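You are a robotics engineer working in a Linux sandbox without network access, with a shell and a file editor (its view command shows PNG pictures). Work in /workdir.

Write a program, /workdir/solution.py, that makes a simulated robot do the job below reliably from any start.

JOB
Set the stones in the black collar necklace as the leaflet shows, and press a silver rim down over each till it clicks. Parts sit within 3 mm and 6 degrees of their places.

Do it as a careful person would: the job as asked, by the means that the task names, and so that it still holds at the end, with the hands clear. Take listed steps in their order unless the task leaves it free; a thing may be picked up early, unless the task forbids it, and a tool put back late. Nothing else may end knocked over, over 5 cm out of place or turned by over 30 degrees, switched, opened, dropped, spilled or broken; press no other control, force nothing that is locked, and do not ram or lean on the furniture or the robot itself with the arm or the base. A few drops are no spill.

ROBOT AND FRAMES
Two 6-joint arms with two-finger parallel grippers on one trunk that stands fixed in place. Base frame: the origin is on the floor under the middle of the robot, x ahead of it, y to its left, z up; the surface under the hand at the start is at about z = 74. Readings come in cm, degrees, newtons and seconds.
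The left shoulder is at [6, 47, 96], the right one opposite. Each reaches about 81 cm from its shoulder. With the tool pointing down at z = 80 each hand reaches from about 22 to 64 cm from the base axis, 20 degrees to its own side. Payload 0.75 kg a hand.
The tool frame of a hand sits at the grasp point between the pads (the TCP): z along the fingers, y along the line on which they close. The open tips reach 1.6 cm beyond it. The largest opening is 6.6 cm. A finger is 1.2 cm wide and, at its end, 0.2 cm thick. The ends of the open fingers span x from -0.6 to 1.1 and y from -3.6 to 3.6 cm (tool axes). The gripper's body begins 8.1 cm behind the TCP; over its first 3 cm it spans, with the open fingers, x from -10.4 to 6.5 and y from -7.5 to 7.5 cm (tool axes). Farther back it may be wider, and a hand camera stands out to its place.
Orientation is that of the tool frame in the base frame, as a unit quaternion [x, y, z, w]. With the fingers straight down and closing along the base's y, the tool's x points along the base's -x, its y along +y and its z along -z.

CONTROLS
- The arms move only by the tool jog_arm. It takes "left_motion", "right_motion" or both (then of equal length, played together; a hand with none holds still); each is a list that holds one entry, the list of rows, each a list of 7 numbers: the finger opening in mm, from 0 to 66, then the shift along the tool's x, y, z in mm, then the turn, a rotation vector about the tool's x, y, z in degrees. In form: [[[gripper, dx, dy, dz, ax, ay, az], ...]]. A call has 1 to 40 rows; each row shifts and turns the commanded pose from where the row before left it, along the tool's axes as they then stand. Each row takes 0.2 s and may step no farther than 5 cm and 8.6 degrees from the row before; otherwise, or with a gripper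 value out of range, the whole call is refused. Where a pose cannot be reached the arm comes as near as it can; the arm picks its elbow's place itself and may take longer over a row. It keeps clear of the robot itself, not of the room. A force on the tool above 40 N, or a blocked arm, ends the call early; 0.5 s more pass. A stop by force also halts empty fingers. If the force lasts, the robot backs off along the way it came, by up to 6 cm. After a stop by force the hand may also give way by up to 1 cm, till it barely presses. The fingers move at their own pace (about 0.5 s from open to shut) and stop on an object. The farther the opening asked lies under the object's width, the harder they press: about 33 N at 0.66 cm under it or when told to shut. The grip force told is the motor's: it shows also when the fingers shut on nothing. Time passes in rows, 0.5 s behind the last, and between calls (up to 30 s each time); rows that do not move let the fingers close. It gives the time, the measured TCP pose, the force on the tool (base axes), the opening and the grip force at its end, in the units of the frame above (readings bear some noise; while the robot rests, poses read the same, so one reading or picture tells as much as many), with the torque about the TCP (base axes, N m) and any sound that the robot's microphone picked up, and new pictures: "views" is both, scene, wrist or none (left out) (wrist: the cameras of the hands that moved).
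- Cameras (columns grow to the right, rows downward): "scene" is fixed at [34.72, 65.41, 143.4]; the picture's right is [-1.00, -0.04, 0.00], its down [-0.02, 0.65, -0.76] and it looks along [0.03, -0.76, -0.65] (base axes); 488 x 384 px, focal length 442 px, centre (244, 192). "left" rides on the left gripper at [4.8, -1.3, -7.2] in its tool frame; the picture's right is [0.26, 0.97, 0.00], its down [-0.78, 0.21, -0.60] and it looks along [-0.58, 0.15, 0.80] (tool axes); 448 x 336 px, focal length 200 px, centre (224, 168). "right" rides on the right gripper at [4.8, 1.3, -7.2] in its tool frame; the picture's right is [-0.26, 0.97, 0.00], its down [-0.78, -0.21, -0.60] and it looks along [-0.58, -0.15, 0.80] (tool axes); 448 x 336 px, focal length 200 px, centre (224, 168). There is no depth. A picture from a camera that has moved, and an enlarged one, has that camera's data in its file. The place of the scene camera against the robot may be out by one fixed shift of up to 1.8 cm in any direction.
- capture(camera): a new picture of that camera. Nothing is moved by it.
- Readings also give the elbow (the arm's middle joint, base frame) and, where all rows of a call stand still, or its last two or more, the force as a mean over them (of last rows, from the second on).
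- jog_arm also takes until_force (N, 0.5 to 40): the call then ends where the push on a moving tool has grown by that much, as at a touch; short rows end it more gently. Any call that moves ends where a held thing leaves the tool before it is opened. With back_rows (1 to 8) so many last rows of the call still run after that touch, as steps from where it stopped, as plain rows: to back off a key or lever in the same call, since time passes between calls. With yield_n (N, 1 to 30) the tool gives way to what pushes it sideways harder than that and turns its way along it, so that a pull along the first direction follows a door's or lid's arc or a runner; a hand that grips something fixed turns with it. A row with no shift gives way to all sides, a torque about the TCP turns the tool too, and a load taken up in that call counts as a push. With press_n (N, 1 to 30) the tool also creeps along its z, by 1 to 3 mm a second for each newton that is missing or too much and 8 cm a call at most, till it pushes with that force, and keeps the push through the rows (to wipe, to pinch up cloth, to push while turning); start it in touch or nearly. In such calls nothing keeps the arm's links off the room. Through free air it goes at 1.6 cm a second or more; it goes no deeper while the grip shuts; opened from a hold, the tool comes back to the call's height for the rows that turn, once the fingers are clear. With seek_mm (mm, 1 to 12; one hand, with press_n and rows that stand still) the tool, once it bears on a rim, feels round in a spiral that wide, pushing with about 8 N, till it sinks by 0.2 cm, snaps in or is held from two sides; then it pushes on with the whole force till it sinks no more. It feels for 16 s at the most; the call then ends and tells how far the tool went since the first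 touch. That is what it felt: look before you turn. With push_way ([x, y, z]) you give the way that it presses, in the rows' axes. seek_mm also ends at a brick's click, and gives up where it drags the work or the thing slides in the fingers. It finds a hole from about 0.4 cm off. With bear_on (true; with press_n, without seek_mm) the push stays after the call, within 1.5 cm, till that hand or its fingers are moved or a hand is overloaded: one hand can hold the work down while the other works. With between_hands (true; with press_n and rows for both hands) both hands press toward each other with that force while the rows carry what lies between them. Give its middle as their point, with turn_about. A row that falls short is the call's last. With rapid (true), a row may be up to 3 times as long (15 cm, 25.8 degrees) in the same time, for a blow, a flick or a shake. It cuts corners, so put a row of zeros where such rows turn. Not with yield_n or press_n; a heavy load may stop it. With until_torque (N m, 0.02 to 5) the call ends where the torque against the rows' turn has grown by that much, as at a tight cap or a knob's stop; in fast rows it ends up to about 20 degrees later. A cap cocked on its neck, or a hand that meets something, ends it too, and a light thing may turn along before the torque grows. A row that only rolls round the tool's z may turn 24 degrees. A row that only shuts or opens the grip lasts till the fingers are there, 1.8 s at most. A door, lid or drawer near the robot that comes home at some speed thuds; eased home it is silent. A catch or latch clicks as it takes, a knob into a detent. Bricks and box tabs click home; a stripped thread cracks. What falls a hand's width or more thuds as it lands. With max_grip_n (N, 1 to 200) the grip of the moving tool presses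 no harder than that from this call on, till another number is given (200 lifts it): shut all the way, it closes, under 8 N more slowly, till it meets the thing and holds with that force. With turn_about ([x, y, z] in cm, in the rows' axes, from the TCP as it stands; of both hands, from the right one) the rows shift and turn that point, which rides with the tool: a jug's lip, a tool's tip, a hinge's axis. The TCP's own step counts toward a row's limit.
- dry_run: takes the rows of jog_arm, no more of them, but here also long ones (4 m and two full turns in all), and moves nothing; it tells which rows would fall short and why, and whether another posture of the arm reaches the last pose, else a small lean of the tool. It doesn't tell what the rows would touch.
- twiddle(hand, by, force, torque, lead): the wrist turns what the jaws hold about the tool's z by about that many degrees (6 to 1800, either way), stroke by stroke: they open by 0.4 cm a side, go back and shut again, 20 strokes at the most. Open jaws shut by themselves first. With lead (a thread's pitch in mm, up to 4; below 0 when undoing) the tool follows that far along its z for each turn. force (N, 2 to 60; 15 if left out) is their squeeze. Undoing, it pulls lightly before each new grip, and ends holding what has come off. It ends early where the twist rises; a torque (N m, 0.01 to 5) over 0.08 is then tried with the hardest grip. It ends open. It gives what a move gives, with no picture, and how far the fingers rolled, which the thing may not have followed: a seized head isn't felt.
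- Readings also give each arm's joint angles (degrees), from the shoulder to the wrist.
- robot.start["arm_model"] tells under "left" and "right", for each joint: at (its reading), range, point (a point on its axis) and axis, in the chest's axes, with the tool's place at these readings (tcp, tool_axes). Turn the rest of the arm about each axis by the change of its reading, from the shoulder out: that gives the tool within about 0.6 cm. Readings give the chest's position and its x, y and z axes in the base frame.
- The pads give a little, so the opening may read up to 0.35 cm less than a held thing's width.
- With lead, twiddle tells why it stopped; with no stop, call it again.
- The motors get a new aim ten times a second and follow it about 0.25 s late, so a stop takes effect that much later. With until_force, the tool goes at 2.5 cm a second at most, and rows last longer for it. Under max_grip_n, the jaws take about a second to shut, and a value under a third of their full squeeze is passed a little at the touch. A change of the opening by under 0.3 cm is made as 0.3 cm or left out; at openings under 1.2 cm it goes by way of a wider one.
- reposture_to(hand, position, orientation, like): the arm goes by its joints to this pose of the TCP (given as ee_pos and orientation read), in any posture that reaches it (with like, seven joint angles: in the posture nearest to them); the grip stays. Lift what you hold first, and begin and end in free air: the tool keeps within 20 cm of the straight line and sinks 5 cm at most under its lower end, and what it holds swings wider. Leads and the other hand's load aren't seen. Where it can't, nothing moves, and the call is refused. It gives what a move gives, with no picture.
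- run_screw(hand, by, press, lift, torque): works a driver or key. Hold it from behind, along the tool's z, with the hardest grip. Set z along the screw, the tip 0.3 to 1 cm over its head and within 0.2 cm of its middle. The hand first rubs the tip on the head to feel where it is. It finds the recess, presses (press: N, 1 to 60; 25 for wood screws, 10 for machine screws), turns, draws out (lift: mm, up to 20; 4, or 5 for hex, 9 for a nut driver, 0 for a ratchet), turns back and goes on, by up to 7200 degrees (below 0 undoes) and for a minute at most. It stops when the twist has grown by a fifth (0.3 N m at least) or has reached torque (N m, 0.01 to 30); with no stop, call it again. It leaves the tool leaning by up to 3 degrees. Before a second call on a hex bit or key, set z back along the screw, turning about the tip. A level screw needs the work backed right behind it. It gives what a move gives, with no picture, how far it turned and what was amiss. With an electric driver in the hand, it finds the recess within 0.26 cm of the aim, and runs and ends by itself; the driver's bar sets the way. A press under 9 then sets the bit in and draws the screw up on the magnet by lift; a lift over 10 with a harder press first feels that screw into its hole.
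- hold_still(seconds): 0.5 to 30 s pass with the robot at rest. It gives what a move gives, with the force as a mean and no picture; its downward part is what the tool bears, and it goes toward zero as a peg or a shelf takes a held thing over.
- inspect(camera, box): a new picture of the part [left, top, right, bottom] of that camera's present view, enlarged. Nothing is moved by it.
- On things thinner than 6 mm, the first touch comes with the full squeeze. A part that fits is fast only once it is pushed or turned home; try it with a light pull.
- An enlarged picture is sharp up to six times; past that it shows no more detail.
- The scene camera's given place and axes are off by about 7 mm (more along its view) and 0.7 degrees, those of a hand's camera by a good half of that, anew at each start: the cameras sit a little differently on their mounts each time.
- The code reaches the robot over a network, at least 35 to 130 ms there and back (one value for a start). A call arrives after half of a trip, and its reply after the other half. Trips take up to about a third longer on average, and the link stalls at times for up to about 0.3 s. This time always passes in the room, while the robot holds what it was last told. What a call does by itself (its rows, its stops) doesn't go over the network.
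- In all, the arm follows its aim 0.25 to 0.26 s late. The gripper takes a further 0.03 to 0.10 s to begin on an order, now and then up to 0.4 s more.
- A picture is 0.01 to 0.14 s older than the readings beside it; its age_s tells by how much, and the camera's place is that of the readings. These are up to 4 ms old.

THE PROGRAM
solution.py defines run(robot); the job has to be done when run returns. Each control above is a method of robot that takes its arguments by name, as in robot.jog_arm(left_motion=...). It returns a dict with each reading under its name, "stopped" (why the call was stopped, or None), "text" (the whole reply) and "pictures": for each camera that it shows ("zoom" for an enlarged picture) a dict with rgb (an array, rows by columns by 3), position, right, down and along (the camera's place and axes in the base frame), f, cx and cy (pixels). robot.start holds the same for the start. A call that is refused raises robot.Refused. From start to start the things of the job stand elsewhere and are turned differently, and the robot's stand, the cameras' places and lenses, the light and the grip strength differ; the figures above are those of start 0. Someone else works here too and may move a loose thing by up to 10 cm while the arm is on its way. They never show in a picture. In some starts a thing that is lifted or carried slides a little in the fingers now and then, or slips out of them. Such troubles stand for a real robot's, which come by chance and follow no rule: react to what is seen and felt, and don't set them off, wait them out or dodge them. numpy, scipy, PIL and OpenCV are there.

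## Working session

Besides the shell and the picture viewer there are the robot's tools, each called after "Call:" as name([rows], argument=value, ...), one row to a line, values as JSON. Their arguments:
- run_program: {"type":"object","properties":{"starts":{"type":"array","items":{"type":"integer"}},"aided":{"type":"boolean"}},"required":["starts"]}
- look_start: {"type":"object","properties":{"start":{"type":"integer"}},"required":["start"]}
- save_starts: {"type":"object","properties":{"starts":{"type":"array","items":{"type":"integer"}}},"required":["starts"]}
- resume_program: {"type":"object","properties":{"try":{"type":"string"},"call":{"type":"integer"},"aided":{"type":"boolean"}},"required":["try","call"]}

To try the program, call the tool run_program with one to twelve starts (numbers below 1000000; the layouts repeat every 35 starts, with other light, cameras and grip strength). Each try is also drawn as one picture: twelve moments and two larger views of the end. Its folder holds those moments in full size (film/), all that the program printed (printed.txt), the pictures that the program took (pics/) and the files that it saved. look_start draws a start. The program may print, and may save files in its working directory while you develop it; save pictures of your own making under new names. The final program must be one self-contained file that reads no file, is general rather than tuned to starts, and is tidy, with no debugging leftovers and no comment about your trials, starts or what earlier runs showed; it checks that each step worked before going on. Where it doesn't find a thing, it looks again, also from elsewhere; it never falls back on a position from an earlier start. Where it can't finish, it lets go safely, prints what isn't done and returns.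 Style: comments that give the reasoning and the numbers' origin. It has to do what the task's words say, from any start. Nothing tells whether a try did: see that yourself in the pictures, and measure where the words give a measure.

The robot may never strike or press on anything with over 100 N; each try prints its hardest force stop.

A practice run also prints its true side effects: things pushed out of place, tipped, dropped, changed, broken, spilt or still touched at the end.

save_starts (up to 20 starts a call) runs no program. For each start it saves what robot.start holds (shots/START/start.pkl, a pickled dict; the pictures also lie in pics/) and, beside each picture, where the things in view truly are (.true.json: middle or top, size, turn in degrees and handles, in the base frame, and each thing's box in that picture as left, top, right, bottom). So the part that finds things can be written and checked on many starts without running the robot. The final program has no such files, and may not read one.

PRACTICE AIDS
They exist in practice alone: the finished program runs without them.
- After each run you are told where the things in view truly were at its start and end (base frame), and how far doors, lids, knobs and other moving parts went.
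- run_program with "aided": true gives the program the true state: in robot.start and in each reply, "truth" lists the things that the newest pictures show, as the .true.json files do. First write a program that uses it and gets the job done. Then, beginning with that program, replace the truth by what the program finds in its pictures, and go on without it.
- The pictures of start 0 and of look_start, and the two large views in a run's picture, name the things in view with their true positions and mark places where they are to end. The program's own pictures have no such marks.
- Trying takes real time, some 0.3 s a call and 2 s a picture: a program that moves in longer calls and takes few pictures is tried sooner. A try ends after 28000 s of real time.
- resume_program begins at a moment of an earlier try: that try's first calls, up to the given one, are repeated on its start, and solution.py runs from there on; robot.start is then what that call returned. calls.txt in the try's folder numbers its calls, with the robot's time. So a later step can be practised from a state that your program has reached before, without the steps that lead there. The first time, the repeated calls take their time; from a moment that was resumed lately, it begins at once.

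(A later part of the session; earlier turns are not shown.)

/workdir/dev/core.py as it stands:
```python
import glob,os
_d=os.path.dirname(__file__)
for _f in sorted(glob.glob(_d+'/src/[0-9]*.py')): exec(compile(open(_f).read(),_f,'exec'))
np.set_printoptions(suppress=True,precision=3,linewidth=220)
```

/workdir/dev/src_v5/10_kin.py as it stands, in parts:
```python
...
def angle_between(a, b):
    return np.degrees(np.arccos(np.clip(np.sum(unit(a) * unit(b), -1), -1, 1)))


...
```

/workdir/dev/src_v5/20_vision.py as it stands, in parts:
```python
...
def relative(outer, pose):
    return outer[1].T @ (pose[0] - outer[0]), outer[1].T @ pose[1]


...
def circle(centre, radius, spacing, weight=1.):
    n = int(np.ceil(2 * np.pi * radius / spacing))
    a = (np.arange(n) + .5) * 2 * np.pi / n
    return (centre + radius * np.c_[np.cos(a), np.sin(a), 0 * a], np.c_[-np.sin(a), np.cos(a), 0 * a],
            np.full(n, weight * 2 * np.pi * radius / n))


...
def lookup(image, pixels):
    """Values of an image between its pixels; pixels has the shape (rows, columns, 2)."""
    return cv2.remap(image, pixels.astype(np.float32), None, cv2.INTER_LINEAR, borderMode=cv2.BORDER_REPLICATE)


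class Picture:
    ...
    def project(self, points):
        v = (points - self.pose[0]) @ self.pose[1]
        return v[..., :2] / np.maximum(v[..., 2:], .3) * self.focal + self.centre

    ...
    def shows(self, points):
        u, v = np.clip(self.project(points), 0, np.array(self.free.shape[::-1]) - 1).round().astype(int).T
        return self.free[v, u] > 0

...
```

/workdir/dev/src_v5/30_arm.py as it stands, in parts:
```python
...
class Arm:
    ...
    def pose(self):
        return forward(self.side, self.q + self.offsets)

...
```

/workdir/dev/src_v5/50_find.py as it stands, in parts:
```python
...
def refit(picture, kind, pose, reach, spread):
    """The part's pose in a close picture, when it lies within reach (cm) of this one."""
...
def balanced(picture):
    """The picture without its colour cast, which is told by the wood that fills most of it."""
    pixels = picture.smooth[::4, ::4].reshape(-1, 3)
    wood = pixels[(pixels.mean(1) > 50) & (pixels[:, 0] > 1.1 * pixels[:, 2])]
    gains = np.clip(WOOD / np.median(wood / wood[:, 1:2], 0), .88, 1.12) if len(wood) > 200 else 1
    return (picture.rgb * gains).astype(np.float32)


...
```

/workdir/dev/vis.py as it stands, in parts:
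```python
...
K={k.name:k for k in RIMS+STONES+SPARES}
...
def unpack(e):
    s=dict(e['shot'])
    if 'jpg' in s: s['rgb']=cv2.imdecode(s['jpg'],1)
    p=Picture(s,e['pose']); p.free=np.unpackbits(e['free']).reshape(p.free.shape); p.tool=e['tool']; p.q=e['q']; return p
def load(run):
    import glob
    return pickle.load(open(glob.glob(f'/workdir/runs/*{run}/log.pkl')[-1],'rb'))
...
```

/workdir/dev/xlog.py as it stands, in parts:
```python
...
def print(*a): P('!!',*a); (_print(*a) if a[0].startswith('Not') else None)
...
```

```bash
cd /workdir/dev; cat src/50_find.py; cat vis.py
```

```text
# ---------------------------------------------------------------- finding the parts
def refit(picture, kind, pose, reach, spread):
    """The part's pose in a close picture, when it lies within reach (cm) of this one."""
    def outline_at(at):
        return kind.outline(at, picture.pose[0])

    scale, sight = picture.scale(pose[0]), unit(pose[0] - picture.pose[0])
    guesses = [(pose[0] + depth * spread[2] * sight, pose[1]) for depth in (-1, 0, 1)]
    guess = picture.best_slide(outline_at, guesses, reach, max(2, int(.05 * scale)))
    return align(picture, outline_at, guess, spread, np.maximum(np.array([.12, .09, .06, .045, .03, .03]) * scale, 1.5))


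def filled_collar(room):
    """The collar's outline with the rims that lie on it, and the middle of the top and the radius of each part there."""
    pieces, posts = [COLLAR], []
    for part in room.parts:
        if part.cup:
            height = SHOULDER_HEIGHT if part.kind.hue else RIM_HEIGHT + RESTING * (not part.fast)
            top = on_collar(part.cup.angle, CUP_CIRCLE, CUP_FLOOR + height)
            posts.append((top, part.kind.radius))
            # Over the outer cups the fingers hide nearly all else.
            pieces += [circle(top, STONE_RADII[part.kind.size] + edge, .25) for edge in (-.15, .375) if not part.kind.hue]
    return joined(pieces), posts


def track_collar(arm, room, picture):
    """The collar as this picture shows it to this arm."""
    outline, posts = filled_collar(room)
    eye = room.local(picture.pose[0])
    for top, radius in posts:
        points = outline[0]
        # Where the sight line from each point passes the post, from its foot to a little over its top.
        shares = np.linspace(0, 1, 4)[:, None, None] * (top[2] + .1 - points[:, 2:]) / (eye[2] - points[:, 2:])
        apart = np.linalg.norm((points + shares * (eye - points) - top)[..., :2], axis=2).min(0)
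        outline = only(outline, (apart > radius + .08) | (points[:, 2] > top[2] - .01))
    scale = picture.scale(room.collar[0])
    guess = picture.best_slide(lambda pose: placed(outline, pose), [room.collar], 1, 2)
    return align(picture, lambda pose: placed(outline, pose), guess,
                 2 * arm.doubt(room.collar[0]) + np.diag([.1, .1, .1, .1, .1, .3]) ** 2, (.2 * scale, .12 * scale, 3, 2, 2), room.collar)


def directions(tilts, spacing):
    """Unit vectors with these tilts from upright, about that many degrees apart all round."""
    return np.vstack([turn(2, np.linspace(0, 360, max(round(360 * np.sin(np.radians(tilt)) / spacing), 1), endpoint=False))
                      @ turn(1, tilt)[:, 2] for tilt in tilts])


def resting(room, kind, ray_from, point, axis):
    """The pose of a part with this axis that is seen at the point, when it lies on what is under it."""
    tilt = angle_between(axis, UP)
    if 12 < tilt < 70 and abs(room.beside_board(point)) < kind.radius + .5:
        z = room.board_top + .1  # it leans on the board's edge
    else:
        z = room.ground(point) + kind.rest_height(tilt) + (kind.height / 2 - GRIP_HEIGHT) * axis[2]
    middle = ray_from + (point - ray_from) * (z - ray_from[2]) / (point[2] - ray_from[2])
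    return middle - axis * kind.height / 2, axes_along(axis)


def merit(fit):
    """Outline that lies on edges speaks for a fit, and the rest against it; but faint edges are often missed."""
    return fit.matched - .4 * fit.length


def identify(pictures, room, kinds, point, axes, reach, count):
    """Which of the kinds lies near the point, and how. So many unlike guesses are fitted; gives (kind, a fit for each
    picture) for each, the best first."""
    if abs(room.beside_board(point)) < 3:
        # A part that leans on the board's edge is tilted square to it.
        leaning = turn(1, np.r_[15:66:5, -160:-114:9])[:, :, 2] @ axes_along(UP, room.off_board(point)).T
        axes = np.vstack([axes, leaning[leaning[:, 2] > axes[:, 2].min() - .01]])
    tried = []
    for kind in kinds:
        merits, poses = zip(*[picture.slide(lambda pose: kind.outline(pose, picture.pose[0]),
                                            [resting(room, kind, picture.pose[0], point, axis) for axis in axes],
                                            reach, max(1, round(.08 * picture.scale(point)))) for picture in pictures])
        for axis, total, *found in zip(axes, sum(merits), *poses):
            # A long outline gathers more by chance.
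            length = sum(kind.outline(pose, picture.pose[0])[2].sum() for picture, pose in zip(pictures, found))
            tried.append((total - .2 * length, kind, axis, found))
    best = []
    for _, kind, axis, poses in sorted(tried, key=lambda entry: -entry[0]):
        if len(best) < count and all(kind is not other or angle_between(axis, theirs) > 22 for other, theirs, _ in best):
            best.append((kind, axis, [resting(room, kind, picture.pose[0], pose[0] + axis * kind.height / 2, axis)
                                      for picture, pose in zip(pictures, poses)]))
    return sorted([(kind, settle(pictures, kind, poses)) for kind, _, poses in best], key=lambda entry: -sum(map(merit, entry[1])))


def settle(pictures, kind, poses):
    """Fit a part in several pictures. They share its axis, but each has its own error of some mm in the place."""
    start, spread = poses, np.array([.3, .3, .3, 8, 8, 8])
    for reach in (.16, .12, .09, .06, .04, .03):
        fits = [align(picture, lambda at: kind.outline(at, picture.pose[0]), pose, spread,
                      [max(reach * picture.scale(pose[0]), 1.5)], (first[0], pose[1]))
                for picture, pose, first in zip(pictures, poses, start)]
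        weights = [np.linalg.inv(np.linalg.inv(fit.information + np.diag(1 / spread ** 2))[3:, 3:] + np.eye(3)) for fit in fits]
        turns = [weight @ twist_between(poses[0], fit.pose)[3:] for weight, fit in zip(weights, fits)]
        axes = rotation(np.linalg.solve(sum(weights), sum(turns))) @ poses[0][1]
        poses = [(fit.pose[0] + (fit.pose[1] - axes)[:, 2] * kind.height / 2, axes) for fit in fits]
    return [Fit(pose, fit.information, fit.length, fit.matched) for pose, fit in zip(poses, fits)]


WOOD = np.array([1.16, 1, .78])  # red, green and blue of the table and the board in white light
SURE = 4.5          # a rim with this merit in the survey is one; corners and shadows stay under it, and so do a few rims
SURVEY_SCALE = 12   # pixels to the cm in the levelled picture, about what the camera gives from the survey's height


def balanced(picture):
    """The picture without its colour cast, which is told by the wood that fills most of it."""
    pixels = picture.smooth[::4, ::4].reshape(-1, 3)
    wood = pixels[(pixels.mean(1) > 50) & (pixels[:, 0] > 1.1 * pixels[:, 2])]
    gains = np.clip(WOOD / np.median(wood / wood[:, 1:2], 0), .88, 1.12) if len(wood) > 200 else 1
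    return (picture.rgb * gains).astype(np.float32)


def colour_miss(picture, kind, pose, rimmed=False):
    """How far (cm) the middle of a stone's colour lies from where this pose has it; infinite if it isn't there.
    Unlike its edges, the colour can't be mixed up with the cup's wall."""
    phases = np.radians(2 * kind.hue - np.array([0, 120, 240]))
    rgb = cv2.GaussianBlur(balanced(picture), (0, 0), .8)
    along, across = rgb @ np.cos(phases), abs(rgb @ np.sin(phases))
    tint = along - 1.3 * np.maximum(across - .2 * along, 0)  # full within 11 degrees of the hue, none from 44 on
    lip, radius = (RIM_HEIGHT, kind.radius - LEDGE) if rimmed else (CUP_TOP - CUP_FLOOR, kind.radius)
    rings = np.vstack([circle([0, 0, max(z, lip)], min(r, radius) + .01, .1)[0] for r, z in kind.profile])
    hull = cv2.convexHull(np.round(picture.project(rings @ pose[1].T + pose[0]) * 16).astype(np.int32))
    expected, scale = cv2.fillConvexPoly(np.zeros_like(picture.free), hull, 1, shift=4), picture.scale(pose[0])
    near = cv2.distanceTransform(1 - expected, cv2.DIST_L2, 3) < .7 * scale
    expected = expected * picture.free > 0
    if expected.sum() < (radius * scale) ** 2 or np.median(tint[expected]) < 9:
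        return np.inf
    seen = (tint > max(.35 * np.median(tint[expected]), 7)) & near & (picture.free > 0)
    return np.linalg.norm(np.argwhere(seen).mean(0) - np.argwhere(expected).mean(0)) / scale


def colour_masks(picture, kinds):
    """Where the picture has each stone's colour."""
    hue, saturation, value = np.moveaxis(cv2.cvtColor(balanced(picture) / 255, cv2.COLOR_RGB2HSV), -1, 0)
    for kind in kinds:
        # The wood's own hue lies between red and yellow, so those two have to be strong to count.
        strength, width = (.6, 6) if kind.hue < 30 else (.26, 13)
        yield (abs((hue / 2 - kind.hue + 90) % 180 - 90) <= width) & (saturation > strength) & (value > .1)


def narrowed(picture, kind, point):
    """For a stone, only edges near its colour count: the board's side looks much like a stone on its edge.
    Shade and glare take up to 0.35 cm off the colour."""
    if not kind.hue:
        return picture
    off_colour = 1 - cv2.medianBlur(next(colour_masks(picture, [kind])).astype(np.uint8), 5)
    return picture.heeding((cv2.distanceTransform(off_colour, cv2.DIST_L2, 3) < .35 * picture.scale(point)).astype(np.uint8))


def glints(picture, kind, pose):
    """Whether a lamp is mirrored in the stone. Such a spot stands out by over 120 on a dome, by under 60 on a base."""
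    scale = picture.scale(pose[0])
    spots = cv2.morphologyEx(picture.smooth.min(2), cv2.MORPH_TOPHAT, np.ones((2 * int(.2 * scale) + 1,) * 2))
    middle = tuple(int(round(u)) for u in picture.project(pose[0] + .6 * kind.height * pose[1][:, 2]))
    return (spots * cv2.circle(np.zeros_like(picture.free), middle, int((kind.radius - .3) * scale), 1, -1)).max() > 85


def ring_spots(level):
    """Pixels round which edges run on all sides, as round a rim. Grain and the board's edge run one way only."""
    n = int(1.9 * SURVEY_SCALE)
    y, x = np.mgrid[-n:n + 1, -n:n + 1] / SURVEY_SCALE
    radius, angle, field = np.hypot(x, y) + 1e-9, 2 * np.arctan2(y, x), level.field(1).astype(np.float32)
    sides = []
    for side in np.arange(4) * np.pi / 2:
        weights = ((radius > .5) & (radius < 1.8)) / radius * np.maximum(np.cos(angle - side), 0) ** 2
        sides.append(sum(cv2.filter2D(field[..., i], -1, weights * wave(angle)) for i, wave in enumerate((np.cos, np.sin)))
                     / weights.sum())
    roundness = np.min(sides, 0)
    return np.argwhere((roundness == cv2.dilate(roundness, np.ones((n + 9, n + 9)))) & (roundness > .05))[:, ::-1]


def spot_parts(picture, room, middle, handled):
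    """The parts that a picture from high up shows whole. Once parts have been handled, one may also lie on the collar
    or stand on its edge."""
    level = picture.levelled(middle, 22, SURVEY_SCALE)
    spots = []
    for kind, mask in zip(STONES + SPARES, colour_masks(level, STONES + SPARES)):
        _, _, stats, pixels = cv2.connectedComponentsWithStats(cv2.morphologyEx(mask * level.free, cv2.MORPH_OPEN, np.ones((3, 3))))
        share = stats[:, cv2.CC_STAT_AREA] / (np.pi * (kind.radius * SURVEY_SCALE) ** 2)
        spots += [([kind], pixel) for pixel in pixels[(share > .3) & (share < 2.2)]]
    spots += [(RIMS, pixel) for pixel in ring_spots(level)
              if all(np.linalg.norm(pixel - stone) > 2 * SURVEY_SCALE for _, stone in spots)]
    parts = []
    for kinds, pixel in spots:
        point = level.at_height(pixel, middle[2])
        if not room.on_table(point) or (room.beside_collar(point) < .5 and not handled) \
                or not picture.shows(circle(point, 1, 1)[0]).all():
            continue
        # A rim on its edge looks much like the board's edge, or like what shows between the table and the stand.
        by_board, by_stand = abs(room.beside_board(point)) < 2.5, point[0] < STAND_FRONT + 6
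        on_edge = kinds is not RIMS or (handled and not by_board and not by_stand)
        tilts = [0, 180] + [20, 35, 50] * int(by_board) + [90] * int(on_edge)
        kind, (fit,) = identify([picture], room, kinds, point, directions(tilts, 25), .7, 4)[0]
        if merit(fit) > (0 if kind.hue else SURE if by_stand else 1.5):
            parts.append(Part(kind, fit.pose, merit(fit)))
    return parts


def recognise(pictures, room, kinds, point, tilts):
    """The part in two close pictures: its kind, its fits, and their lead in merit over any other kind or pose."""
    guesses = identify(pictures, room, kinds, point, directions(tilts, 15), 1.8, 12)
    # Either way up a stone has much the same outline, but only its dome glints.
    domed = np.zeros(3)
    for picture, fit in zip(pictures, guesses[0][1]) if kinds[0].hue else ():
        domed += (1.5 if glints(picture, kinds[0], fit.pose) else -.8) * unit(picture.pose[0] - point)

    def worth(guess):
        one, other = (fit.pose for fit in guess[1])
        # The arm's errors part the two places by up to 0.7 cm.
        return sum(map(merit, guess[1])) + domed @ one[1][:, 2] - 3 * max(np.linalg.norm(one[0] - other[0]) - .7, 0)

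    kind, fits = best = max(guesses, key=worth)
    rivals = [worth(guess) for guess in guesses
              if guess[0] is not kind or angle_between(guess[1][0].pose[1][:, 2], fits[0].pose[1][:, 2]) > 25]
    return kind, fits, worth(best) - max(rivals, default=0)


def crossing(pictures, points):
    """The point nearest to the sight lines from the pictures' cameras through these points."""
    across = [np.eye(3) - np.outer(*[unit(point - picture.pose[0])] * 2) for picture, point in zip(pictures, points)]
    return np.linalg.solve(sum(across) + 1e-3 * np.eye(3), sum(m @ point for m, point in zip(across, points)) + 1e-3 * points[0])
from core import *
import pickle
K={k.name:k for k in RIMS+STONES+SPARES}
def draw(pic,outlines,s=2,cols=((0,255,0),(255,0,255),(0,255,255))):
    im=cv2.resize((255*(pic.rgb/255.)**.75*(.6+.4*pic.free[...,None])).astype(np.uint8),None,fx=s,fy=s,interpolation=cv2.INTER_CUBIC)
    for o,c in zip(outlines,cols*10):
        for u in pic.project(o[0]):
            if abs(u).max()<3000: cv2.circle(im,(int((u[0]+.5)*s*16-8),int((u[1]+.5)*s*16-8)),int(7*s),c,-1,cv2.LINE_AA,4)
    return im
def campose(c): return np.array(c['position'],float),Rotation.from_matrix(np.array([c['right'],c['down'],c['along']]).T).as_matrix()
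def unpack(e):
    s=dict(e['shot'])
    if 'jpg' in s: s['rgb']=cv2.imdecode(s['jpg'],1)
    p=Picture(s,e['pose']); p.free=np.unpackbits(e['free']).reshape(p.free.shape); p.tool=e['tool']; p.q=e['q']; return p
def load(run):
    import glob
    return pickle.load(open(glob.glob(f'/workdir/runs/*{run}/log.pkl')[-1],'rb'))
def around(im,pic,pt,half,s,size=300):
    u=(pic.project(pt)+.5)*s; h=int(half*pic.scale(pt)*s)
    im=cv2.copyMakeBorder(im,2000,2000,2000,2000,cv2.BORDER_CONSTANT); x,y=(u+2000).astype(int)
    return cv2.resize(im[y-h:y+h,x-h:x+h],(size,size),interpolation=cv2.INTER_AREA)
```

```bash
cd /workdir/dev; cat src/35_room.py src/40_calibrate.py
```

```text
# ---------------------------------------------------------------- what stands where, and room for the hand
TABLE_GUESS = 74.                   # the table's height as the task gives it
STAND_FRONT, STAND_TOP = 18., 83.3  # the robot's own stand
CLUTTER = 52.   # from this far beside the collar on, jars and the like stand on the table, up to 10 cm tall
TALLEST = 2.4   # cm over the board: a large rim on its edge beside it, or any part lying on it, is no higher
COLLAR_RADIUS, BOARD_BACK = 10., BOARD_MIDDLE[0] + BOARD_HALF[0]


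@dataclass(eq=False)
class Cup:
    size: int
    angle: float

    def pose(self, collar, z=CUP_FLOOR):
        return compose(collar, (on_collar(self.angle, CUP_CIRCLE, z), np.eye(3)))


@dataclass(eq=False)
class Part:
    kind: Kind
    pose: tuple
    merit: float = 0        # of its fit in the survey; infinite once it has been seen from near
    examined: bool = False  # whether its kind and pose come from a close look
    upright: bool = False   # whether it was let go the right way up and hasn't been looked at since
    cup: Cup = None         # once it lies in its cup, or on it
    fast: bool = False      # whether a rim has clicked
    tries: int = 0          # how often it has been gone for since it was last lifted
    sights: list = field(default_factory=list)   # the sight lines of close looks that left doubt
    stances: list = field(default_factory=list)  # the tool axes that it has been taken or pressed with where it lies

    @property
    def axis(self):
        return self.pose[1][:, 2]

    @property
    def middle(self):
        return self.pose[0] + self.axis * self.kind.height / 2

    @property
    def tilt(self):
        return angle_between(self.axis, UP)


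def hand_points(opening):
    """Points on the fingers and on the low edges of the gripper's body, in the tool frame."""
    points = []
    for side in (1, -1):
        for back in (0, .3, .6, 1, 1.5, 2.2, 3.2, 4.5, 6):
            inner_back, outer_back, inner_front, outer_front = finger_section(side, opening, back)
            points += [inner_back, inner_front, *np.linspace(outer_back, outer_front, 4)]
    rails = (-10.4, -9.6), (-10.4, -8.1), (-8.9, -8.1), (5, -8.1), (6.5, -8.1), (6.5, -9.6)
    points += [[x, y, z] for x, z in rails for y in np.linspace(-7.5, 7.5, 11)]
    return np.array(points + [[x, y, -16] for x in (-10.4, 9) for y in (-7.5, 7.5)])


# The corners of the open fingers' ends, of the body's front and of the body with the camera farther back.
CORNERS = np.array([[x, y, z] for xs, width, z in (((-.2, .9), 3.6, TIP_Z), ((-10.4, 6.5), 7.5, -8.1), ((-10.4, 9), 7.5, -16))
                    for x in xs for y in (width, -width)])
NO_LOAD = np.zeros((0, 3))


def above(across, up):
    """Distance to a thing that reaches down to the table, from the distances to its side and to its top."""
    return np.where((across > 0) & (up > 0), np.hypot(across, up), np.maximum(across, up))


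class Room:
    def __init__(self, collar):
        self.collar = collar
        self.leaflet = BOARD_BACK + 1  # its foot, in the collar's frame: 2 to 6 cm behind the board
        self.parts = []
        self.load = NO_LOAD  # points round the part that is carried, in the tool frame
        self.cups = [Cup(size, angle) for size, a in enumerate(CUP_ANGLES) for angle in sorted({a, -a})]

    @property
    def board_top(self):
        return self.collar[0][2]

    def local(self, points):
        return (points - self.collar[0]) @ self.collar[1]

    def beside_board(self, points):
        """Distance from the board's edge, below zero on the board."""
        return (abs(self.local(points)[..., :2] - BOARD_MIDDLE) - BOARD_HALF).max(-1)

    def off_board(self, point):
        """The way out over the board's nearest edge."""
        way = self.local(point)[:2] - BOARD_MIDDLE
        edge = np.argmax(abs(way) - BOARD_HALF)
        return np.sign(way[edge]) * self.collar[1][:, edge]

    def beside_collar(self, points):
        return np.linalg.norm(self.local(points)[..., :2], axis=-1) - COLLAR_RADIUS

    def ground(self, point):
        """The height of what a part lies on whose middle is there."""
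        if self.beside_collar(point) < 0:
            return self.board_top + PLATE_TOP
        # Right at the board's edge, the middle's height helps to tell.
        return self.board_top - BOARD_THICK * (self.beside_board(point) + np.clip((self.board_top - point[2]) / 2, -.3, .3) > .4)

    def cup_near(self, point, reach):
        """The cup whose axis passes within reach of the point, or None."""
        return next((cup for cup in self.cups if np.linalg.norm((cup.pose(self.collar)[0] - point)[:2]) < reach), None)

    def rimmed(self, cup):
        return any(part.cup is cup and not part.kind.hue for part in self.parts)

    def on_table(self, points):
        """Whether points lie on the table's free part, between the robot's stand and the leaflet."""
        x, y, _ = np.moveaxis(self.local(points), -1, 0)
        return (points[..., 0] > STAND_FRONT + 1) & (abs(y) < CLUTTER) & (x < BOARD_BACK + np.where(abs(y) < 24, 5.5, 10))

    def move_collar(self, seen):
        """The board is loose and creeps under a push; what lies on it goes along."""
        collar = np.r_[seen[0][:2], self.board_top], turn(2, rotation_vector(seen[1])[2])
        for part in self.parts:
            if self.beside_board(part.middle) < .4:
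                part.pose = compose(collar, relative(self.collar, part.pose))
        self.collar = collar

    def furniture(self, points):
        """Distance from the stand, the clutter and the leaflet, which leans back by 28 degrees; a lamp hangs to its left."""
        x, y, z = np.moveaxis(self.local(points), -1, 0)
        leaflet = self.leaflet + np.where(y < 25, .46 * (z + BOARD_THICK), 4) - x
        return np.min([leaflet, above(CLUTTER - abs(y), z - 10), above(points[..., 0] - STAND_FRONT, points[..., 2] - STAND_TOP) - 1], 0)

    def posts(self, without=()):
        """Everything on the table and the board as upright cylinders: x, y, top and radius."""
        posts = [(*self.collar[0] + DISC_TOP * UP, COLLAR_RADIUS)]
        posts += [(*cup.pose(self.collar, CUP_TOP)[0], STONE_RADII[cup.size] + CUP_WALL)
                  for cup in self.cups if cup not in without]
        for part in self.parts:
            if part in without or part.cup in without:
                continue
            kind = part.kind
            if part.cup and kind.hue:
                posts += [(*part.pose[0] + SHOULDER_HEIGHT * UP, kind.radius),
                          (*part.pose[0] + kind.height * UP, kind.radius - LEDGE - .1)]
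            else:
                # Only a part that is home is known to the mm.
                hull = kind.hull(part.pose, 0 if part.cup else .25)
                posts.append((*part.middle[:2], hull[:, 2].max(), np.linalg.norm((hull - part.middle)[:, :2], axis=1).max()))
        return np.array(posts)

    def gaps(self, points, posts):
        """Distance of points from the nearest of the posts and the furniture."""
        gaps = self.furniture(points)
        low = points[..., 2] < self.board_top + 5
        near = points[low]
        gap = above(np.linalg.norm(near[:, None, :2] - posts[:, :2], axis=2) - posts[:, 3], near[:, 2:] - posts[:, 2])
        gaps[low] = np.minimum(gaps[low], gap.min(1))
        return gaps

    def headroom(self, poses):
        """How far the open hand and its load stay from the furniture and above all that lies about."""
        points = poses[0][..., None, :] + np.vstack([CORNERS, self.load]) @ np.swapaxes(poses[1], -1, -2)
        return np.minimum(self.furniture(points), points[..., 2] - self.board_top - TALLEST).min(-1)


def strain(q):
    """How awkward a posture is; infinite where the arm can't take it or follows its aim badly."""
    _, shoulder, elbow, forearm, wrist, roll = np.moveaxis(q, -1, 0)
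    with np.errstate(invalid="ignore"):
        # Nearly stretched, or with the wrist nearly straight, small steps of the hand need large ones of the joints.
        fine = (shoulder < 67) & (elbow > 34) & (elbow < 165) & (abs(forearm) < 100) & (wrist > 18) & (wrist < 120) \
            & (abs(roll) < 168)
    cost = (np.maximum(60 - elbow, 0) / 11) ** 2 + (np.maximum(35 - wrist, 0) / 12) ** 2 + (forearm / 70) ** 2 \
        + (np.maximum(abs(roll) - 150, 0) / 20) ** 2 + (np.maximum(elbow - 140, 0) / 15) ** 2
    return np.where(fine, cost, np.inf)


def effort(q, other):
    """About the seconds that the arm takes between two postures."""
    return (abs(q - other) * [1.5, 1.5, 1.5, 1, 1, 1]).max(-1) / 40


def route(arm, room, start, goal):
    """Joint angles along a free way on which the TCP goes straight if it can, or None."""
    q = np.linspace(start, goal, 21)
    position, axes = forward(arm.side, q + arm.offsets)
    line = np.linspace(position[0], position[-1], 21)
    need = min(room.headroom((position[[0, -1]], axes[[0, -1]])).min() - .3, 1)
    # On the way the hand may be a cm lower than it is told, so a low way is arched.
    least = min(.25 * np.linalg.norm(line[-1, :2] - line[0, :2]), max(2.5 - need, 0))
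    for share, arch in ((1, least), (1, 3), (.5, 3), (0, 3), (.5, 6), (0, 6), (0, 10), (1, 0), (0, 0)):
        way = position + share * (line - position) + arch * np.sin(np.linspace(0, np.pi, 21))[:, None] * UP
        path = arm.joints_for((way, axes)) if share or arch else q
        with np.errstate(invalid="ignore"):
            smooth = abs(np.diff(path, axis=0)).max() < 25 and path[:, 2].min() > min(start[2], goal[2], 32) - 1 \
                and (path > Q_MIN + 2).all() and (path < Q_MAX - 2).all() and path[:, 4].min() > min(start[4], goal[4], 12) - 1
        if smooth and room.headroom((way, axes)).min() > need:
            # Rows of at most 3.5 cm and 7.5 degrees.
            turns = np.linalg.norm(rotation_vector(np.swapaxes(axes[:-1], 1, 2) @ axes[1:]), axis=1)
            rows = np.r_[0, np.cumsum(np.maximum(np.linalg.norm(np.diff(way, axis=0), axis=1) / 3.5, turns / 7.5) + 1e-6)]
            at = np.linspace(0, rows[-1], int(np.ceil(rows[-1])) + 1)[1:]
            return np.stack([np.interp(at, rows, column) for column in path.T], 1)
    return None


def drawn_in(q, share):
    """The posture on the way to one with the hand 20 cm up, well away from everything, and not swung round."""
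    return q + share * (np.r_[q[0], 5, 105, q[3], 60, q[5]] - q)


def way_to(arm, room, goal):
    """A free way to these joint angles, or None; where there is no direct one, the arm swings round drawn in."""
    for share in (0, .3, .6, 1) if np.isfinite(goal).all() else ():
        stops = [arm.q, drawn_in(arm.q, share), drawn_in(goal, share), goal] if share else [arm.q, goal]
        legs = [route(arm, room, a, b) for a, b in zip(stops, stops[1:])]
        if all(leg is not None for leg in legs):
            return np.vstack(legs)
    return None


def travel(arm, room, pose):
    rise(arm, room, .3)
    path = way_to(arm, room, arm.joints_for(pose))
    if path is None:
        raise Failed("no free way")
    arm.follow(path)


def rise(arm, room, clearance=1.):
    """Straight up till the hand is over all that lies about; at full stretch also a little toward the shoulder."""
    for _ in range(3):
        position, axes = arm.pose
        height = room.board_top + TALLEST + clearance - (position + np.vstack([CORNERS, room.load]) @ axes.T)[:, 2].min()
        if height < .4:
            return
        inward = unit((SHOULDER[arm.side] - position) * [1, 1, 0])
        for slant in (0, .2, .5, 1):
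            path = arm.joints_for((position + np.outer([.3, .6, 1], (height + .3) * (UP + slant * inward)), axes))
            if np.isfinite(path).all() and (path[:, 2] > 25).all():
                arm.follow(path)
                break


# In the hand camera's picture, this ray (column 224, row 70) passes well over the fingertips.
CLEAR_RAY = unit([0, -.49, 1])


def views(arm, room, point, distance):
    """Postures from which the camera sees a point at that distance: joints, sight lines and strain."""
    heading, lean = (grid.ravel() for grid in np.meshgrid(np.arange(0, 360, 12), np.arange(-54, 43, 6)))
    axes = tool_axes(heading, lean)
    sight = axes @ arm.mount[1] @ CLEAR_RAY
    position = point - distance * sight - axes @ arm.mount[0]
    q = arm.joints_for((position, axes))
    cost = np.where(room.headroom((position, axes)) > 1 + distance / 12, strain(q), np.inf)
    good = np.isfinite(cost)
    return q[good], sight[good], cost[good]
# ---------------------------------------------------------------- calibration
def finger_outline(opening):
    """The edges that the camera sees against the table: the fingers' ends and the two edges that run back."""
    pieces = []
    for side in (1, -1):
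        inner_back, _, inner_front, outer_front = finger_section(side, opening, 0)
        far = finger_section(side, opening, 2)
        pieces.append(polyline([far[0], inner_back, inner_front, outer_front, far[3]], .08))
    return joined(pieces)


def fit_mount(arm):
    """Correct the camera's place on the hand by where it sees the fingertips; says whether it found them."""
    tips = compose(arm.pose, (TIP_Z * UP, np.eye(3)))[0]
    picture = arm.look(tips, 3.6, margin=0)
    outline = finger_outline(arm.width)
    position, axes = picture.tool
    guesses = [(position + depth * picture.pose[1][:, 2], axes) for depth in (-.8, -.4, 0, .4, .8)]
    guess = picture.best_slide(lambda pose: placed(outline, pose), guesses, 1.3, 3)
    fit = align(picture, lambda pose: placed(outline, pose), guess, [1, 1, 1, .4, .4, .4], (8, 5, 3, 2, 2))
    if fit.matched < .75 * fit.length or fit.length < 6:
        return False
    arm.mount = relative(fit.pose, picture.pose)
    return True


def collar_at(pose):
    return placed(COLLAR, pose)


def search_collar(picture, middle, reach, turns):
    """The collar in a picture, within reach of a point and turned by one of these angles, or None."""
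    level = picture.levelled(middle, reach + 11, 8)
    guesses = [(middle + height * UP, turn(2, angle)) for angle in turns for height in (-1, 0, 1)]
    scale = picture.scale(middle)
    merits, guesses = level.slide(collar_at, guesses, reach, 2)
    fits = [align(picture, collar_at, guesses[i], [1, 1, 1, 4, 4, 4], (.5 * scale, .4 * scale, .25 * scale, .15 * scale, 3, 2, 2))
            for i in np.argsort(-merits)[:3]]
    best = max(fits, key=lambda fit: fit.matched)
    return best if best.matched > max(.6 * best.length, 20) else None


def calibrate(arms, room, sightings):
    """Find the joints' offsets and the collar's pose that explain all sightings (arm, picture, fit) best."""
    seen = []
    for arm, picture, fit, doubt in sightings:
        weights = np.linalg.cholesky(np.linalg.inv(np.linalg.inv(fit.information) + doubt)).T
        seen.append((arms.index(arm), picture.q, relative(picture.pose, fit.pose), weights))
    offsets = [arm.offsets for arm in arms]

    def misses(x):
        collar = x[:3], turn(2, x[3])
        # The task gives the table's height, and says that the wrist is out by degrees and the rest by less.
        out = [[(x[2] - TABLE_GUESS - BOARD_THICK) / .3], x[4:] / np.tile([1, 1, 1, 3, 3, 3], len(arms))]
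        for i, q, in_camera, weights in seen:
            camera = compose(forward(arms[i].side, q + x[4 + 6 * i:10 + 6 * i]), arms[i].mount)
            out.append(weights @ twist_between(compose(camera, in_camera), collar))
        return np.concatenate(out)

    first = np.r_[room.collar[0], rotation_vector(room.collar[1])[2], *offsets]
    x = least_squares(misses, first, loss="soft_l1", f_scale=2, max_nfev=12).x
    room.collar = x[:3], turn(2, x[3])
    for i, arm in enumerate(arms):
        arm.offsets = x[4 + 6 * i:10 + 6 * i]
```

```bash
cd /workdir/dev; cat > s2.py <<'E'
from vis import *
import glob,sys
def tint_of(picture,kind):
    phases = np.radians(2 * kind.hue - np.array([0, 120, 240]))
    rgb = cv2.GaussianBlur(balanced(picture), (0, 0), .8)
    along, across = rgb @ np.cos(phases), abs(rgb @ np.sin(phases))
    return along - 1.3 * np.maximum(across - .2 * along, 0)
def feat(p,rim,pose):
    st=STONES[rim.size]; t=tint_of(p,st).astype(np.float32); r=st.radius
    def vals(radii,z):
        pts=np.vstack([circle([0,0,z],x,.05)[0] for x in radii])@pose[1].T+pose[0]
        pts=pts[p.shows(pts)]
        return lookup(t,p.project(pts)[None])[0] if len(pts) else np.zeros(1)
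    inner=np.median(vals(np.arange(.1,r-.25,.1),RIM_HEIGHT)); ring=vals([r-.03,r+.05],RIM_HEIGHT)
    return inner,(ring>max(.35*inner,7)).mean()
out=[]
for d in sorted(glob.glob('../runs/02[89]_*')+glob.glob('../runs/035_*')):
    L=pickle.load(open(d+'/log.pkl','rb'))
    for i,e in enumerate(L):
        if e['tag']=='sits' and 'rim' in e['kind']:
            p=unpack(e['pics'][0]); k=K[e['kind']]; seat=e['prior']; lab=1
        elif e['tag']=='colour':
            p=unpack(e['pics'][0]); k=RIMS[K[e['kind']].size]; seat=e['prior']; lab=0
            if np.linalg.norm(p.pose[0]-seat[0])>20: continue
            if any(x['tag']=='sits' and 'rim' in x['kind'] and np.linalg.norm(x['prior'][0]-seat[0])<1.5 for x in L[:i]): continue
        else: continue
        f=refit(p,k,seat,.8,[.4,.4,.1,5,5,5]); pos,ax=relative(seat,f.pose)
        out.append((d.split('/')[-1],i,lab,k.size,f.matched/max(f.length,.01),np.hypot(*pos[:2]),pos[2],angle_between(ax[:,2],UP),*feat(p,k,f.pose),np.linalg.norm(p.pose[0]-seat[0])))
pickle.dump(out,open('s2.pkl','wb'))
E
time python3 s2.py; python3 - <<'E'
import pickle,numpy as np
np.set_printoptions(suppress=True,precision=2,linewidth=200)
o=pickle.load(open('/workdir/dev/s2.pkl','rb'))
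for lab in(1,0):
    A=np.array([r[3:] for r in o if r[2]==lab],float); print(lab,len(A))
    for j,n in enumerate('size share xy z tilt inner ring dist'.split()): print(' ',n,np.percentile(A[:,j],[0,1,5,25,50,75,95,99,100]))
print('pos odd'); [print(r[:4],np.array(r[4:])) for r in o if r[2]==1 and (r[4]<.58 or r[9]>.2 or r[5]>.2 or r[7]>6 or r[8]<9)]
print('neg accepted',sum(1 for r in o if r[2]==0 and r[4]>.42 and r[5]<.35 and r[7]<12))
print('neg low ring'); [print(r[:4],np.array(r[4:])) for r in o if r[2]==0 and r[9]<.3 and r[4]>.42 and r[5]<.35]
E
```

```text
1 410
  size [0.   0.   0.   1.   2.   2.75 3.   3.   3.  ]
  share [0.39 0.47 0.65 0.73 0.77 0.79 0.82 0.84 0.85]
  xy [0.   0.01 0.01 0.03 0.05 0.07 0.2  0.69 0.91]
  z [-0.15 -0.1  -0.03  0.1   0.15  0.2   0.26  0.31  0.34]
  tilt [0.11 0.24 0.59 1.34 1.94 2.63 4.11 5.09 6.03]
  inner [  2.72  16.12  19.46  26.62  43.03  63.79  91.06 110.36 160.12]
  ring [0.   0.   0.   0.   0.   0.   0.   0.08 0.74]
  dist [11.33 11.75 12.19 12.8  13.08 13.38 13.88 16.06 16.75]
0 407
  size [0. 0. 0. 1. 2. 3. 3. 3. 3.]
  share [0.33 0.34 0.37 0.42 0.45 0.48 0.54 0.57 0.64]
  xy [0.   0.02 0.06 0.21 0.24 0.3  0.38 0.42 0.52]
  z [-0.24 -0.2  -0.17 -0.06  0.01  0.09  0.17  0.22  0.24]
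  tilt [0.1  0.13 0.27 0.69 1.24 1.95 3.15 4.06 5.94]
  inner [-38.7   19.72  24.27  34.35  53.42  73.6  103.81 125.98 155.12]
  ring [0.   0.3  0.39 0.45 0.47 0.51 0.67 0.98 1.  ]
  dist [11.61 11.9  12.22 12.85 13.41 16.45 17.02 17.42 17.76]
pos odd
('028_start18', 168, 1, 2) [ 0.69  0.39  0.2   1.77 36.66  0.06 12.92]
('028_start18', 169, 1, 2) [ 0.65  0.44 -0.    1.47 59.39  0.   16.49]
('028_start22', 164, 1, 2) [ 0.47  0.83  0.01  0.71 54.53  0.74 12.58]
('028_start22', 165, 1, 2) [ 0.39  0.91  0.04  0.9  57.16  0.   16.43]
('028_start22', 220, 1, 3) [ 0.69  0.37  0.15  2.74 12.14  0.   12.52]
('028_start22', 221, 1, 3) [ 0.69  0.4   0.03  2.13 28.04  0.   16.75]
('029_start36', 152, 1, 1) [ 0.79  0.12 -0.07  6.03 40.16  0.   13.29]
('029_start38', 192, 1, 2) [ 0.53  0.11  0.07  3.77 43.86  0.   11.75]
('029_start42', 171, 1, 2) [ 0.56  0.64  0.14  1.64 73.37  0.   12.92]
('029_start42', 172, 1, 2) [ 0.42  0.87 -0.08  2.82 51.03  0.05 16.11]
('035_start37', 214, 1, 3) [ 0.73  0.38  0.14  2.55 16.92  0.   13.45]
('035_start37', 215, 1, 3) [ 0.7   0.37  0.11  0.27 25.34  0.   16.69]
('035_start48', 141, 1, 1) [ 0.76  0.25  0.28  1.28 76.86  0.   12.88]
('035_start48', 181, 1, 2) [ 0.49  0.21  0.05  0.41 89.56  0.52 12.8 ]
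('035_start48', 188, 1, 2) [ 0.5   0.27  0.2   2.77 57.61  0.52 14.69]
('035_start48', 196, 1, 2) [ 0.42  0.53  0.31  1.89  2.72  0.01 14.58]
('035_start48', 197, 1, 2) [ 0.42  0.41 -0.09  0.14  5.27  0.07 15.26]
('035_start65', 102, 1, 0) [ 0.53  0.16 -0.05  0.76 49.9   0.32 12.04]
('035_start65', 106, 1, 0) [ 0.63  0.72  0.21  2.37 39.31  0.   15.03]
('035_start65', 107, 1, 0) [ 0.6   0.69  0.06  4.16 45.06  0.   15.5 ]
('035_start67', 203, 1, 3) [ 0.78  0.68  0.12  0.77 21.11  0.   13.32]
('035_start77', 114, 1, 0) [ 0.68  0.24  0.15  5.31 19.74  0.   13.09]
neg accepted 274
neg low ring
('035_start37', 49, 0, 1) [ 0.48  0.34 -0.07  0.51 50.4   0.19 12.86]
('035_start68', 30, 0, 1) [ 0.48  0.3  -0.01  1.46 69.96  0.3  13.04]
real	0m22.426s
user	0m20.815s
sys	0m1.275s
```

```bash
cd /workdir/dev; for r in 028_start18 028_start22 029_start42 035_start37 035_start65; do echo == $r; grep -A9 "rim doesn't sit right" ../runs/$r/out.txt | grep -v STEP | grep -E "identify|examined|PLAN" | cut -c1-200; done; echo == 48;  awk '$1>=900' ../runs/035_start48/out.txt | grep -E "identify|examined|!!|survey" | cut -c1-190 | head -70
```

```text
== 028_start18
 793  identify #170 small  T11 m8.6 | medium T15 m1.6 | small  T31 m1.5 0.54/20.2 0.67/21.1
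 793 examined True True small rim [58.3 10.6 76.3] T11 <small [57.6, 11.2, 76.2] T9>
 793 PLAN small rim [58.3 10.6 76.3] T11 cup 51.45 left cost 6.6 slant 33 lean 24 pad [-0.   0.   1.4] open 3.9
== 028_start22
 783  identify #166 small  T18 m5.5 | medium T27 m-0.5 | medium T3 m-0.6 0.66/21.4 0.39/13.9
 783 examined True True small rim [53.4  6.6 76.2] T18 <small [52.5, 6.7, 76.3] T17>
 783 PLAN small rim [53.4  6.6 76.2] T18 cup 51.45 right cost 26.4 slant 60 lean 42 pad [-0.    0.    1.36] open 3.9
1092  identify #222 tiny r T10 m10.0 | small  T14 m0.4 | tiny r T35 m-1.2 0.67/17.5 0.69/18.1
1092 examined True True tiny rim [55.7 -7.5 76.2] T10 <tiny [55.0, -7.4, 76.2] T10>
1092 PLAN tiny rim [55.7 -7.5 76.2] T10 cup -73.95 right cost 4.3 slant 33 lean 24 pad [-0.   0.   1.4] open 3.6
== 029_start42
 786  identify #173 small  T17 m10.4 | tiny r T14 m-0.3 | small  T31 m-2.3 0.69/17.2 0.64/22.5
 786 examined True True small rim [53.6  6.4 76.5] T17 <small [52.5, 6.7, 76.3] T17>
 786 PLAN small rim [53.6  6.4 76.5] T17 cup 51.45 right cost 25.8 slant 60 lean 43 pad [-0.    0.    1.36] open 3.9
== 035_start37
1068  identify #216 tiny r T10 m9.9 | small  T13 m0.6 | tiny r T11 m-1.3 0.68/17.6 0.66/18.6
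1068 examined True True tiny rim [54.6  8.1 76.3] T10 <tiny [54.8, 7.3, 76.2] T9>
1068 PLAN tiny rim [54.6  8.1 76.3] T10 cup 73.95 left cost 5.1 slant 30 lean 23 pad [-0.   0.   1.4] open 3.6
== 035_start65
 508  identify #108 large  T14 m14.1 | medium T15 m0.9 | small  T27 m0.7 0.66/30.3 0.63/26.8
 508 examined True True large rim [54.1  4.9 76.5] T14 <large [53.5, 4.9, 76.3] T14>
 508 PLAN large rim [54.1  4.9 76.5] T14 cup 0 left cost 4.6 slant 24 lean 38 pad [0.02 0.   1.4 ] open 4.6
== 48
 900 !! Trying again: the small rim doesn't sit right.
 909  identify #198 tiny r T2 m0.9 | large  T15 m-0.9 | small  T42 m-0.9 0.38/19.0 0.47/19.4
 909 examined True False tiny rim [51.8 10.2 76.3] T2 
 919  identify #199 medium T57 m2.1 | small  T58 m1.8 | tiny r T59 m0.5 0.75/17.7 0.20/20.4
 919 examined True False tiny rim [ 41.5 -18.2  76.3] T59 
 933  identify #200 large  T121 m1.5 | tiny r T86 m0.6 | medium T86 m0.4 0.26/29.1 0.72/17.2
 933 examined True False tiny rim [ 60.3 -23.5  76.2] T86 
 947  identify #201 tiny r T178 m2.8 | small  T74 m1.3 | medium T74 m-0.7 0.51/22.3 0.42/16.8
 947 examined True False tiny rim [52.4  9.5 77. ] T178 
 958  identify #202 tiny r T117 m0.7 | tiny r T177 m0.7 | tiny r T2 m-0.3 0.43/15.7 0.43/11.8
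 958 examined False False tiny rim [51.9 10.1 75.8] T177 
 968  identify #203 medium T64 m2.2 | small  T64 m-0.4 | tiny r T116 m-0.9 0.34/25.9 0.61/18.2
 968 examined True False tiny rim [ 43.  -19.   76.3] T116 <small [43.8, -19.0, 75.5] T0>
 981  identify #204 medium T77 m1.8 | large  T77 m1.6 | small  T9 m1.3 0.72/17.7 0.24/24.3
 981 examined False False small rim [ 44.  -19.5  75.5] T0 <small [43.8, -19.0, 75.5] T0>
 992  identify #205 tiny r T7 m0.9 | tiny r T178 m0.5 | tiny r T8 m0.2 0.48/17.4 0.37/18.8
 992 examined True False tiny rim [ 59.6 -14.5  75.5] T0 <tiny [59.3, -13.9, 75.5] T0>
1001  identify #206 tiny r T1 m6.5 | tiny r T178 m-1.3 | small  T1 m-2.9 0.59/17.6 0.59/17.4
1001 examined True True tiny rim [ 59.6 -14.6  75.5] T0 <tiny [59.3, -13.9, 75.5] T0>
1010  identify #207 tiny r T1 m8.6 | tiny r T178 m1.2 | tiny r T31 m-0.7 0.59/19.3 0.66/19.5
1010 examined True True tiny rim [ 56.  -27.9  74.4] T0 <tiny [55.8, -27.3, 74.4] T0>
1019  identify #208 small  T63 m-0.5 | large  T121 m-1.0 | medium T120 m-1.1 0.27/23.6 0.56/15.7
1019 examined True False tiny rim [ 62.7 -23.4  75.1] T63 
1027  identify #209 large  T137 m2.4 | small  T135 m1.5 | tiny r T135 m-1.1 0.65/19.1 0.28/20.5
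1027 examined False False large rim [ 63.4 -21.9  76.5] T137 
1036  identify #210 small  T78 m-2.0 | tiny r T78 m-2.0 | tiny r T92 m-3.6 0.24/19.4 0.48/13.3
1036 examined False False large rim [ 41.1 -22.5  76.7] T115 
1043 survey [ 43.99 -19.51  75.46] 13 meyel 47,23 T7 m6; smgre 60,28 T174 m5; tirim 60,-15 T0 minf; tirim 56,-28 T0 minf; smrim 44,-20 T5 m12
1053  identify #212 small  T1 m7.9 | small  T179 m2.7 | small  T134 m1.1 0.59/22.6 0.56/22.8
1053 examined True True small rim [ 44.  -19.6  75.5] T0 <small [43.8, -19.0, 75.5] T0>
1272 survey [56.13  3.08 75.01] 60 meyel 46,23 T8 m8; smgre 59,27 T174 m5; tirim 44,-22 T113 m4; tirim 56,-28 T8 m9; tiblu 42,-4 T12 m4; smred 54,7 T2 m6; larim 55,11 T2 m3; larim 52,10 T6 m
1285  identify #272 tiny r T1 m8.4 | tiny r T179 m3.1 | tiny r T34 m-1.0 0.64/19.6 0.59/19.3
1285 examined True True tiny rim [ 56.  -27.9  74.4] T0 <tiny [55.8, -27.3, 74.4] T0>
1294  identify #273 tiny r T1 m7.5 | tiny r T178 m2.1 | tiny r T27 m-2.3 0.53/19.4 0.65/19.5
1294 examined True True tiny rim [ 59.6 -14.6  75.5] T0 <tiny [59.3, -13.9, 75.5] T0>
1303  identify #274 medium T120 m-1.4 | tiny r T129 m-2.9 | tiny r T119 m-3.0 0.23/25.1 0.56/17.9
1303 examined True False medium rim [ 42.6 -21.2  76.5] T120 
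1313  identify #275 medium T121 m-0.8 | tiny r T59 m-1.0 | medium T59 m-1.3 0.12/17.3 0.63/17.9
1313 examined True False medium rim [ 44.2 -21.8  76.5] T121 
1327  identify #276 small  T87 m-3.2 | tiny r T104 m-3.3 | small  T91 m-3.9 0.38/14.9 0.13/10.8
1327 examined False False medium rim [ 44.2 -21.8  76.5] T121 
1338  identify #277 tiny r T137 m-1.6 | large  T17 m-2.3 | small  T32 m-2.3 0.40/23.3 0.33/21.1
1338 examined True False tiny rim [51.2  9.8 75.1] T137 
1346  identify #278 medium T47 m-0.5 | tiny r T180 m-1.0 | medium T28 m-3.1 0.46/16.8 0.26/10.6
1346 examined True False medium rim [49.1  7.  75.9] T47 <medium [48.9, 7.5, 76.3] T3>
1360  identify #279 medium T1 m4.7 | medium T29 m0.8 | medium T29 m-0.7 0.50/25.1 0.49/24.0
1360 examined True True medium rim [49.3  7.2 76.4] T1 <medium [48.9, 7.5, 76.3] T3>
1369  identify #280 tiny r T104 m-1.2 | medium T75 m-1.6 | medium T104 m-3.6 0.46/14.4 0.30/20.6
1369 examined False False large rim [51.4  5.6 77. ] T91 
1377  identify #281 tiny r T137 m0.6 | tiny r T179 m-0.7 | medium T16 m-1.1 0.33/20.1 0.55/13.6
1377 examined True False tiny rim [54.5 11.  76.1] T179 
1389  identify #282 tiny r T179 m0.3 | medium T75 m-0.2 | tiny r T89 m-0.9 0.41/19.6 0.41/18.9
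1389 examined True True tiny rim [54.5 10.9 76.2] T179 
1556 survey [56.13  3.08 75.01] 60 meyel 46,23 T8 m8; smgre 59,27 T174 m5; smred 54,7 T2 m6; larim 55,11 T6 m4; larim 52,9 T3 m6; smrim 52,6 T84 m2; tirim 60,-15 T3 m8; merim 53,-24 T50 m3; 
1565  identify #334 large  T62 m-0.8 | medium T58 m-1.8 | small  T151 m-2.8 0.36/17.6 0.39/19.3
1565 examined True False medium rim [51.   6.6 76.9] T58 <medium [48.9, 7.5, 76.3] T3>
1579  identify #335 tiny r T0 m8.6 | tiny r T177 m1.8 | tiny r T38 m-2.3 0.67/19.4 0.58/18.6
1579 examined True True tiny rim [ 59.6 -14.6  75.5] T0 <tiny [59.3, -13.9, 75.5] T0>
1587  identify #336 tiny r T1 m8.1 | tiny r T179 m2.1 | tiny r T29 m-0.4 0.59/19.3 0.62/19.9
1587 examined True True tiny rim [ 56.  -27.9  74.4] T0 <tiny [55.8, -27.3, 74.4] T0>
1596  identify #337 large  T91 m1.3 | tiny r T91 m0.4 | medium T91 m-0.0 0.76/20.5 0.18/27.3
1596 examined True False large rim [ 51.4 -24.1  76.7] T91 
1605  identify #338 tiny r T75 m-1.5 | small  T60 m-2.7 | medium T58 m-2.9 0.48/15.0 0.24/17.0
1605 examined False False medium rim [57.  -1.4 76.8] T87 
1615  identify #339 medium T4 m2.8 | medium T151 m-1.1 | small  T32 m-1.2 0.38/24.8 0.53/26.0
1615 examined True False medium rim [49.3  6.6 77. ] T4 <medium [48.9, 7.5, 76.3] T3>
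1630  identify #340 medium T3 m7.5 | medium T10 m1.9 | large  T18 m0.7 0.51/26.1 0.58/26.3
1630 examined True True medium rim [49.3  7.2 76.4] T3 <medium [48.9, 7.5, 76.3] T3>
1643  identify #341 medium T55 m-0.0 | tiny r T54 m-0.1 | small  T108 m-2.6 0.32/18.6 0.49/17.3
1643 examined True True tiny rim [ 43.  -23.2  75.1] T54 
```

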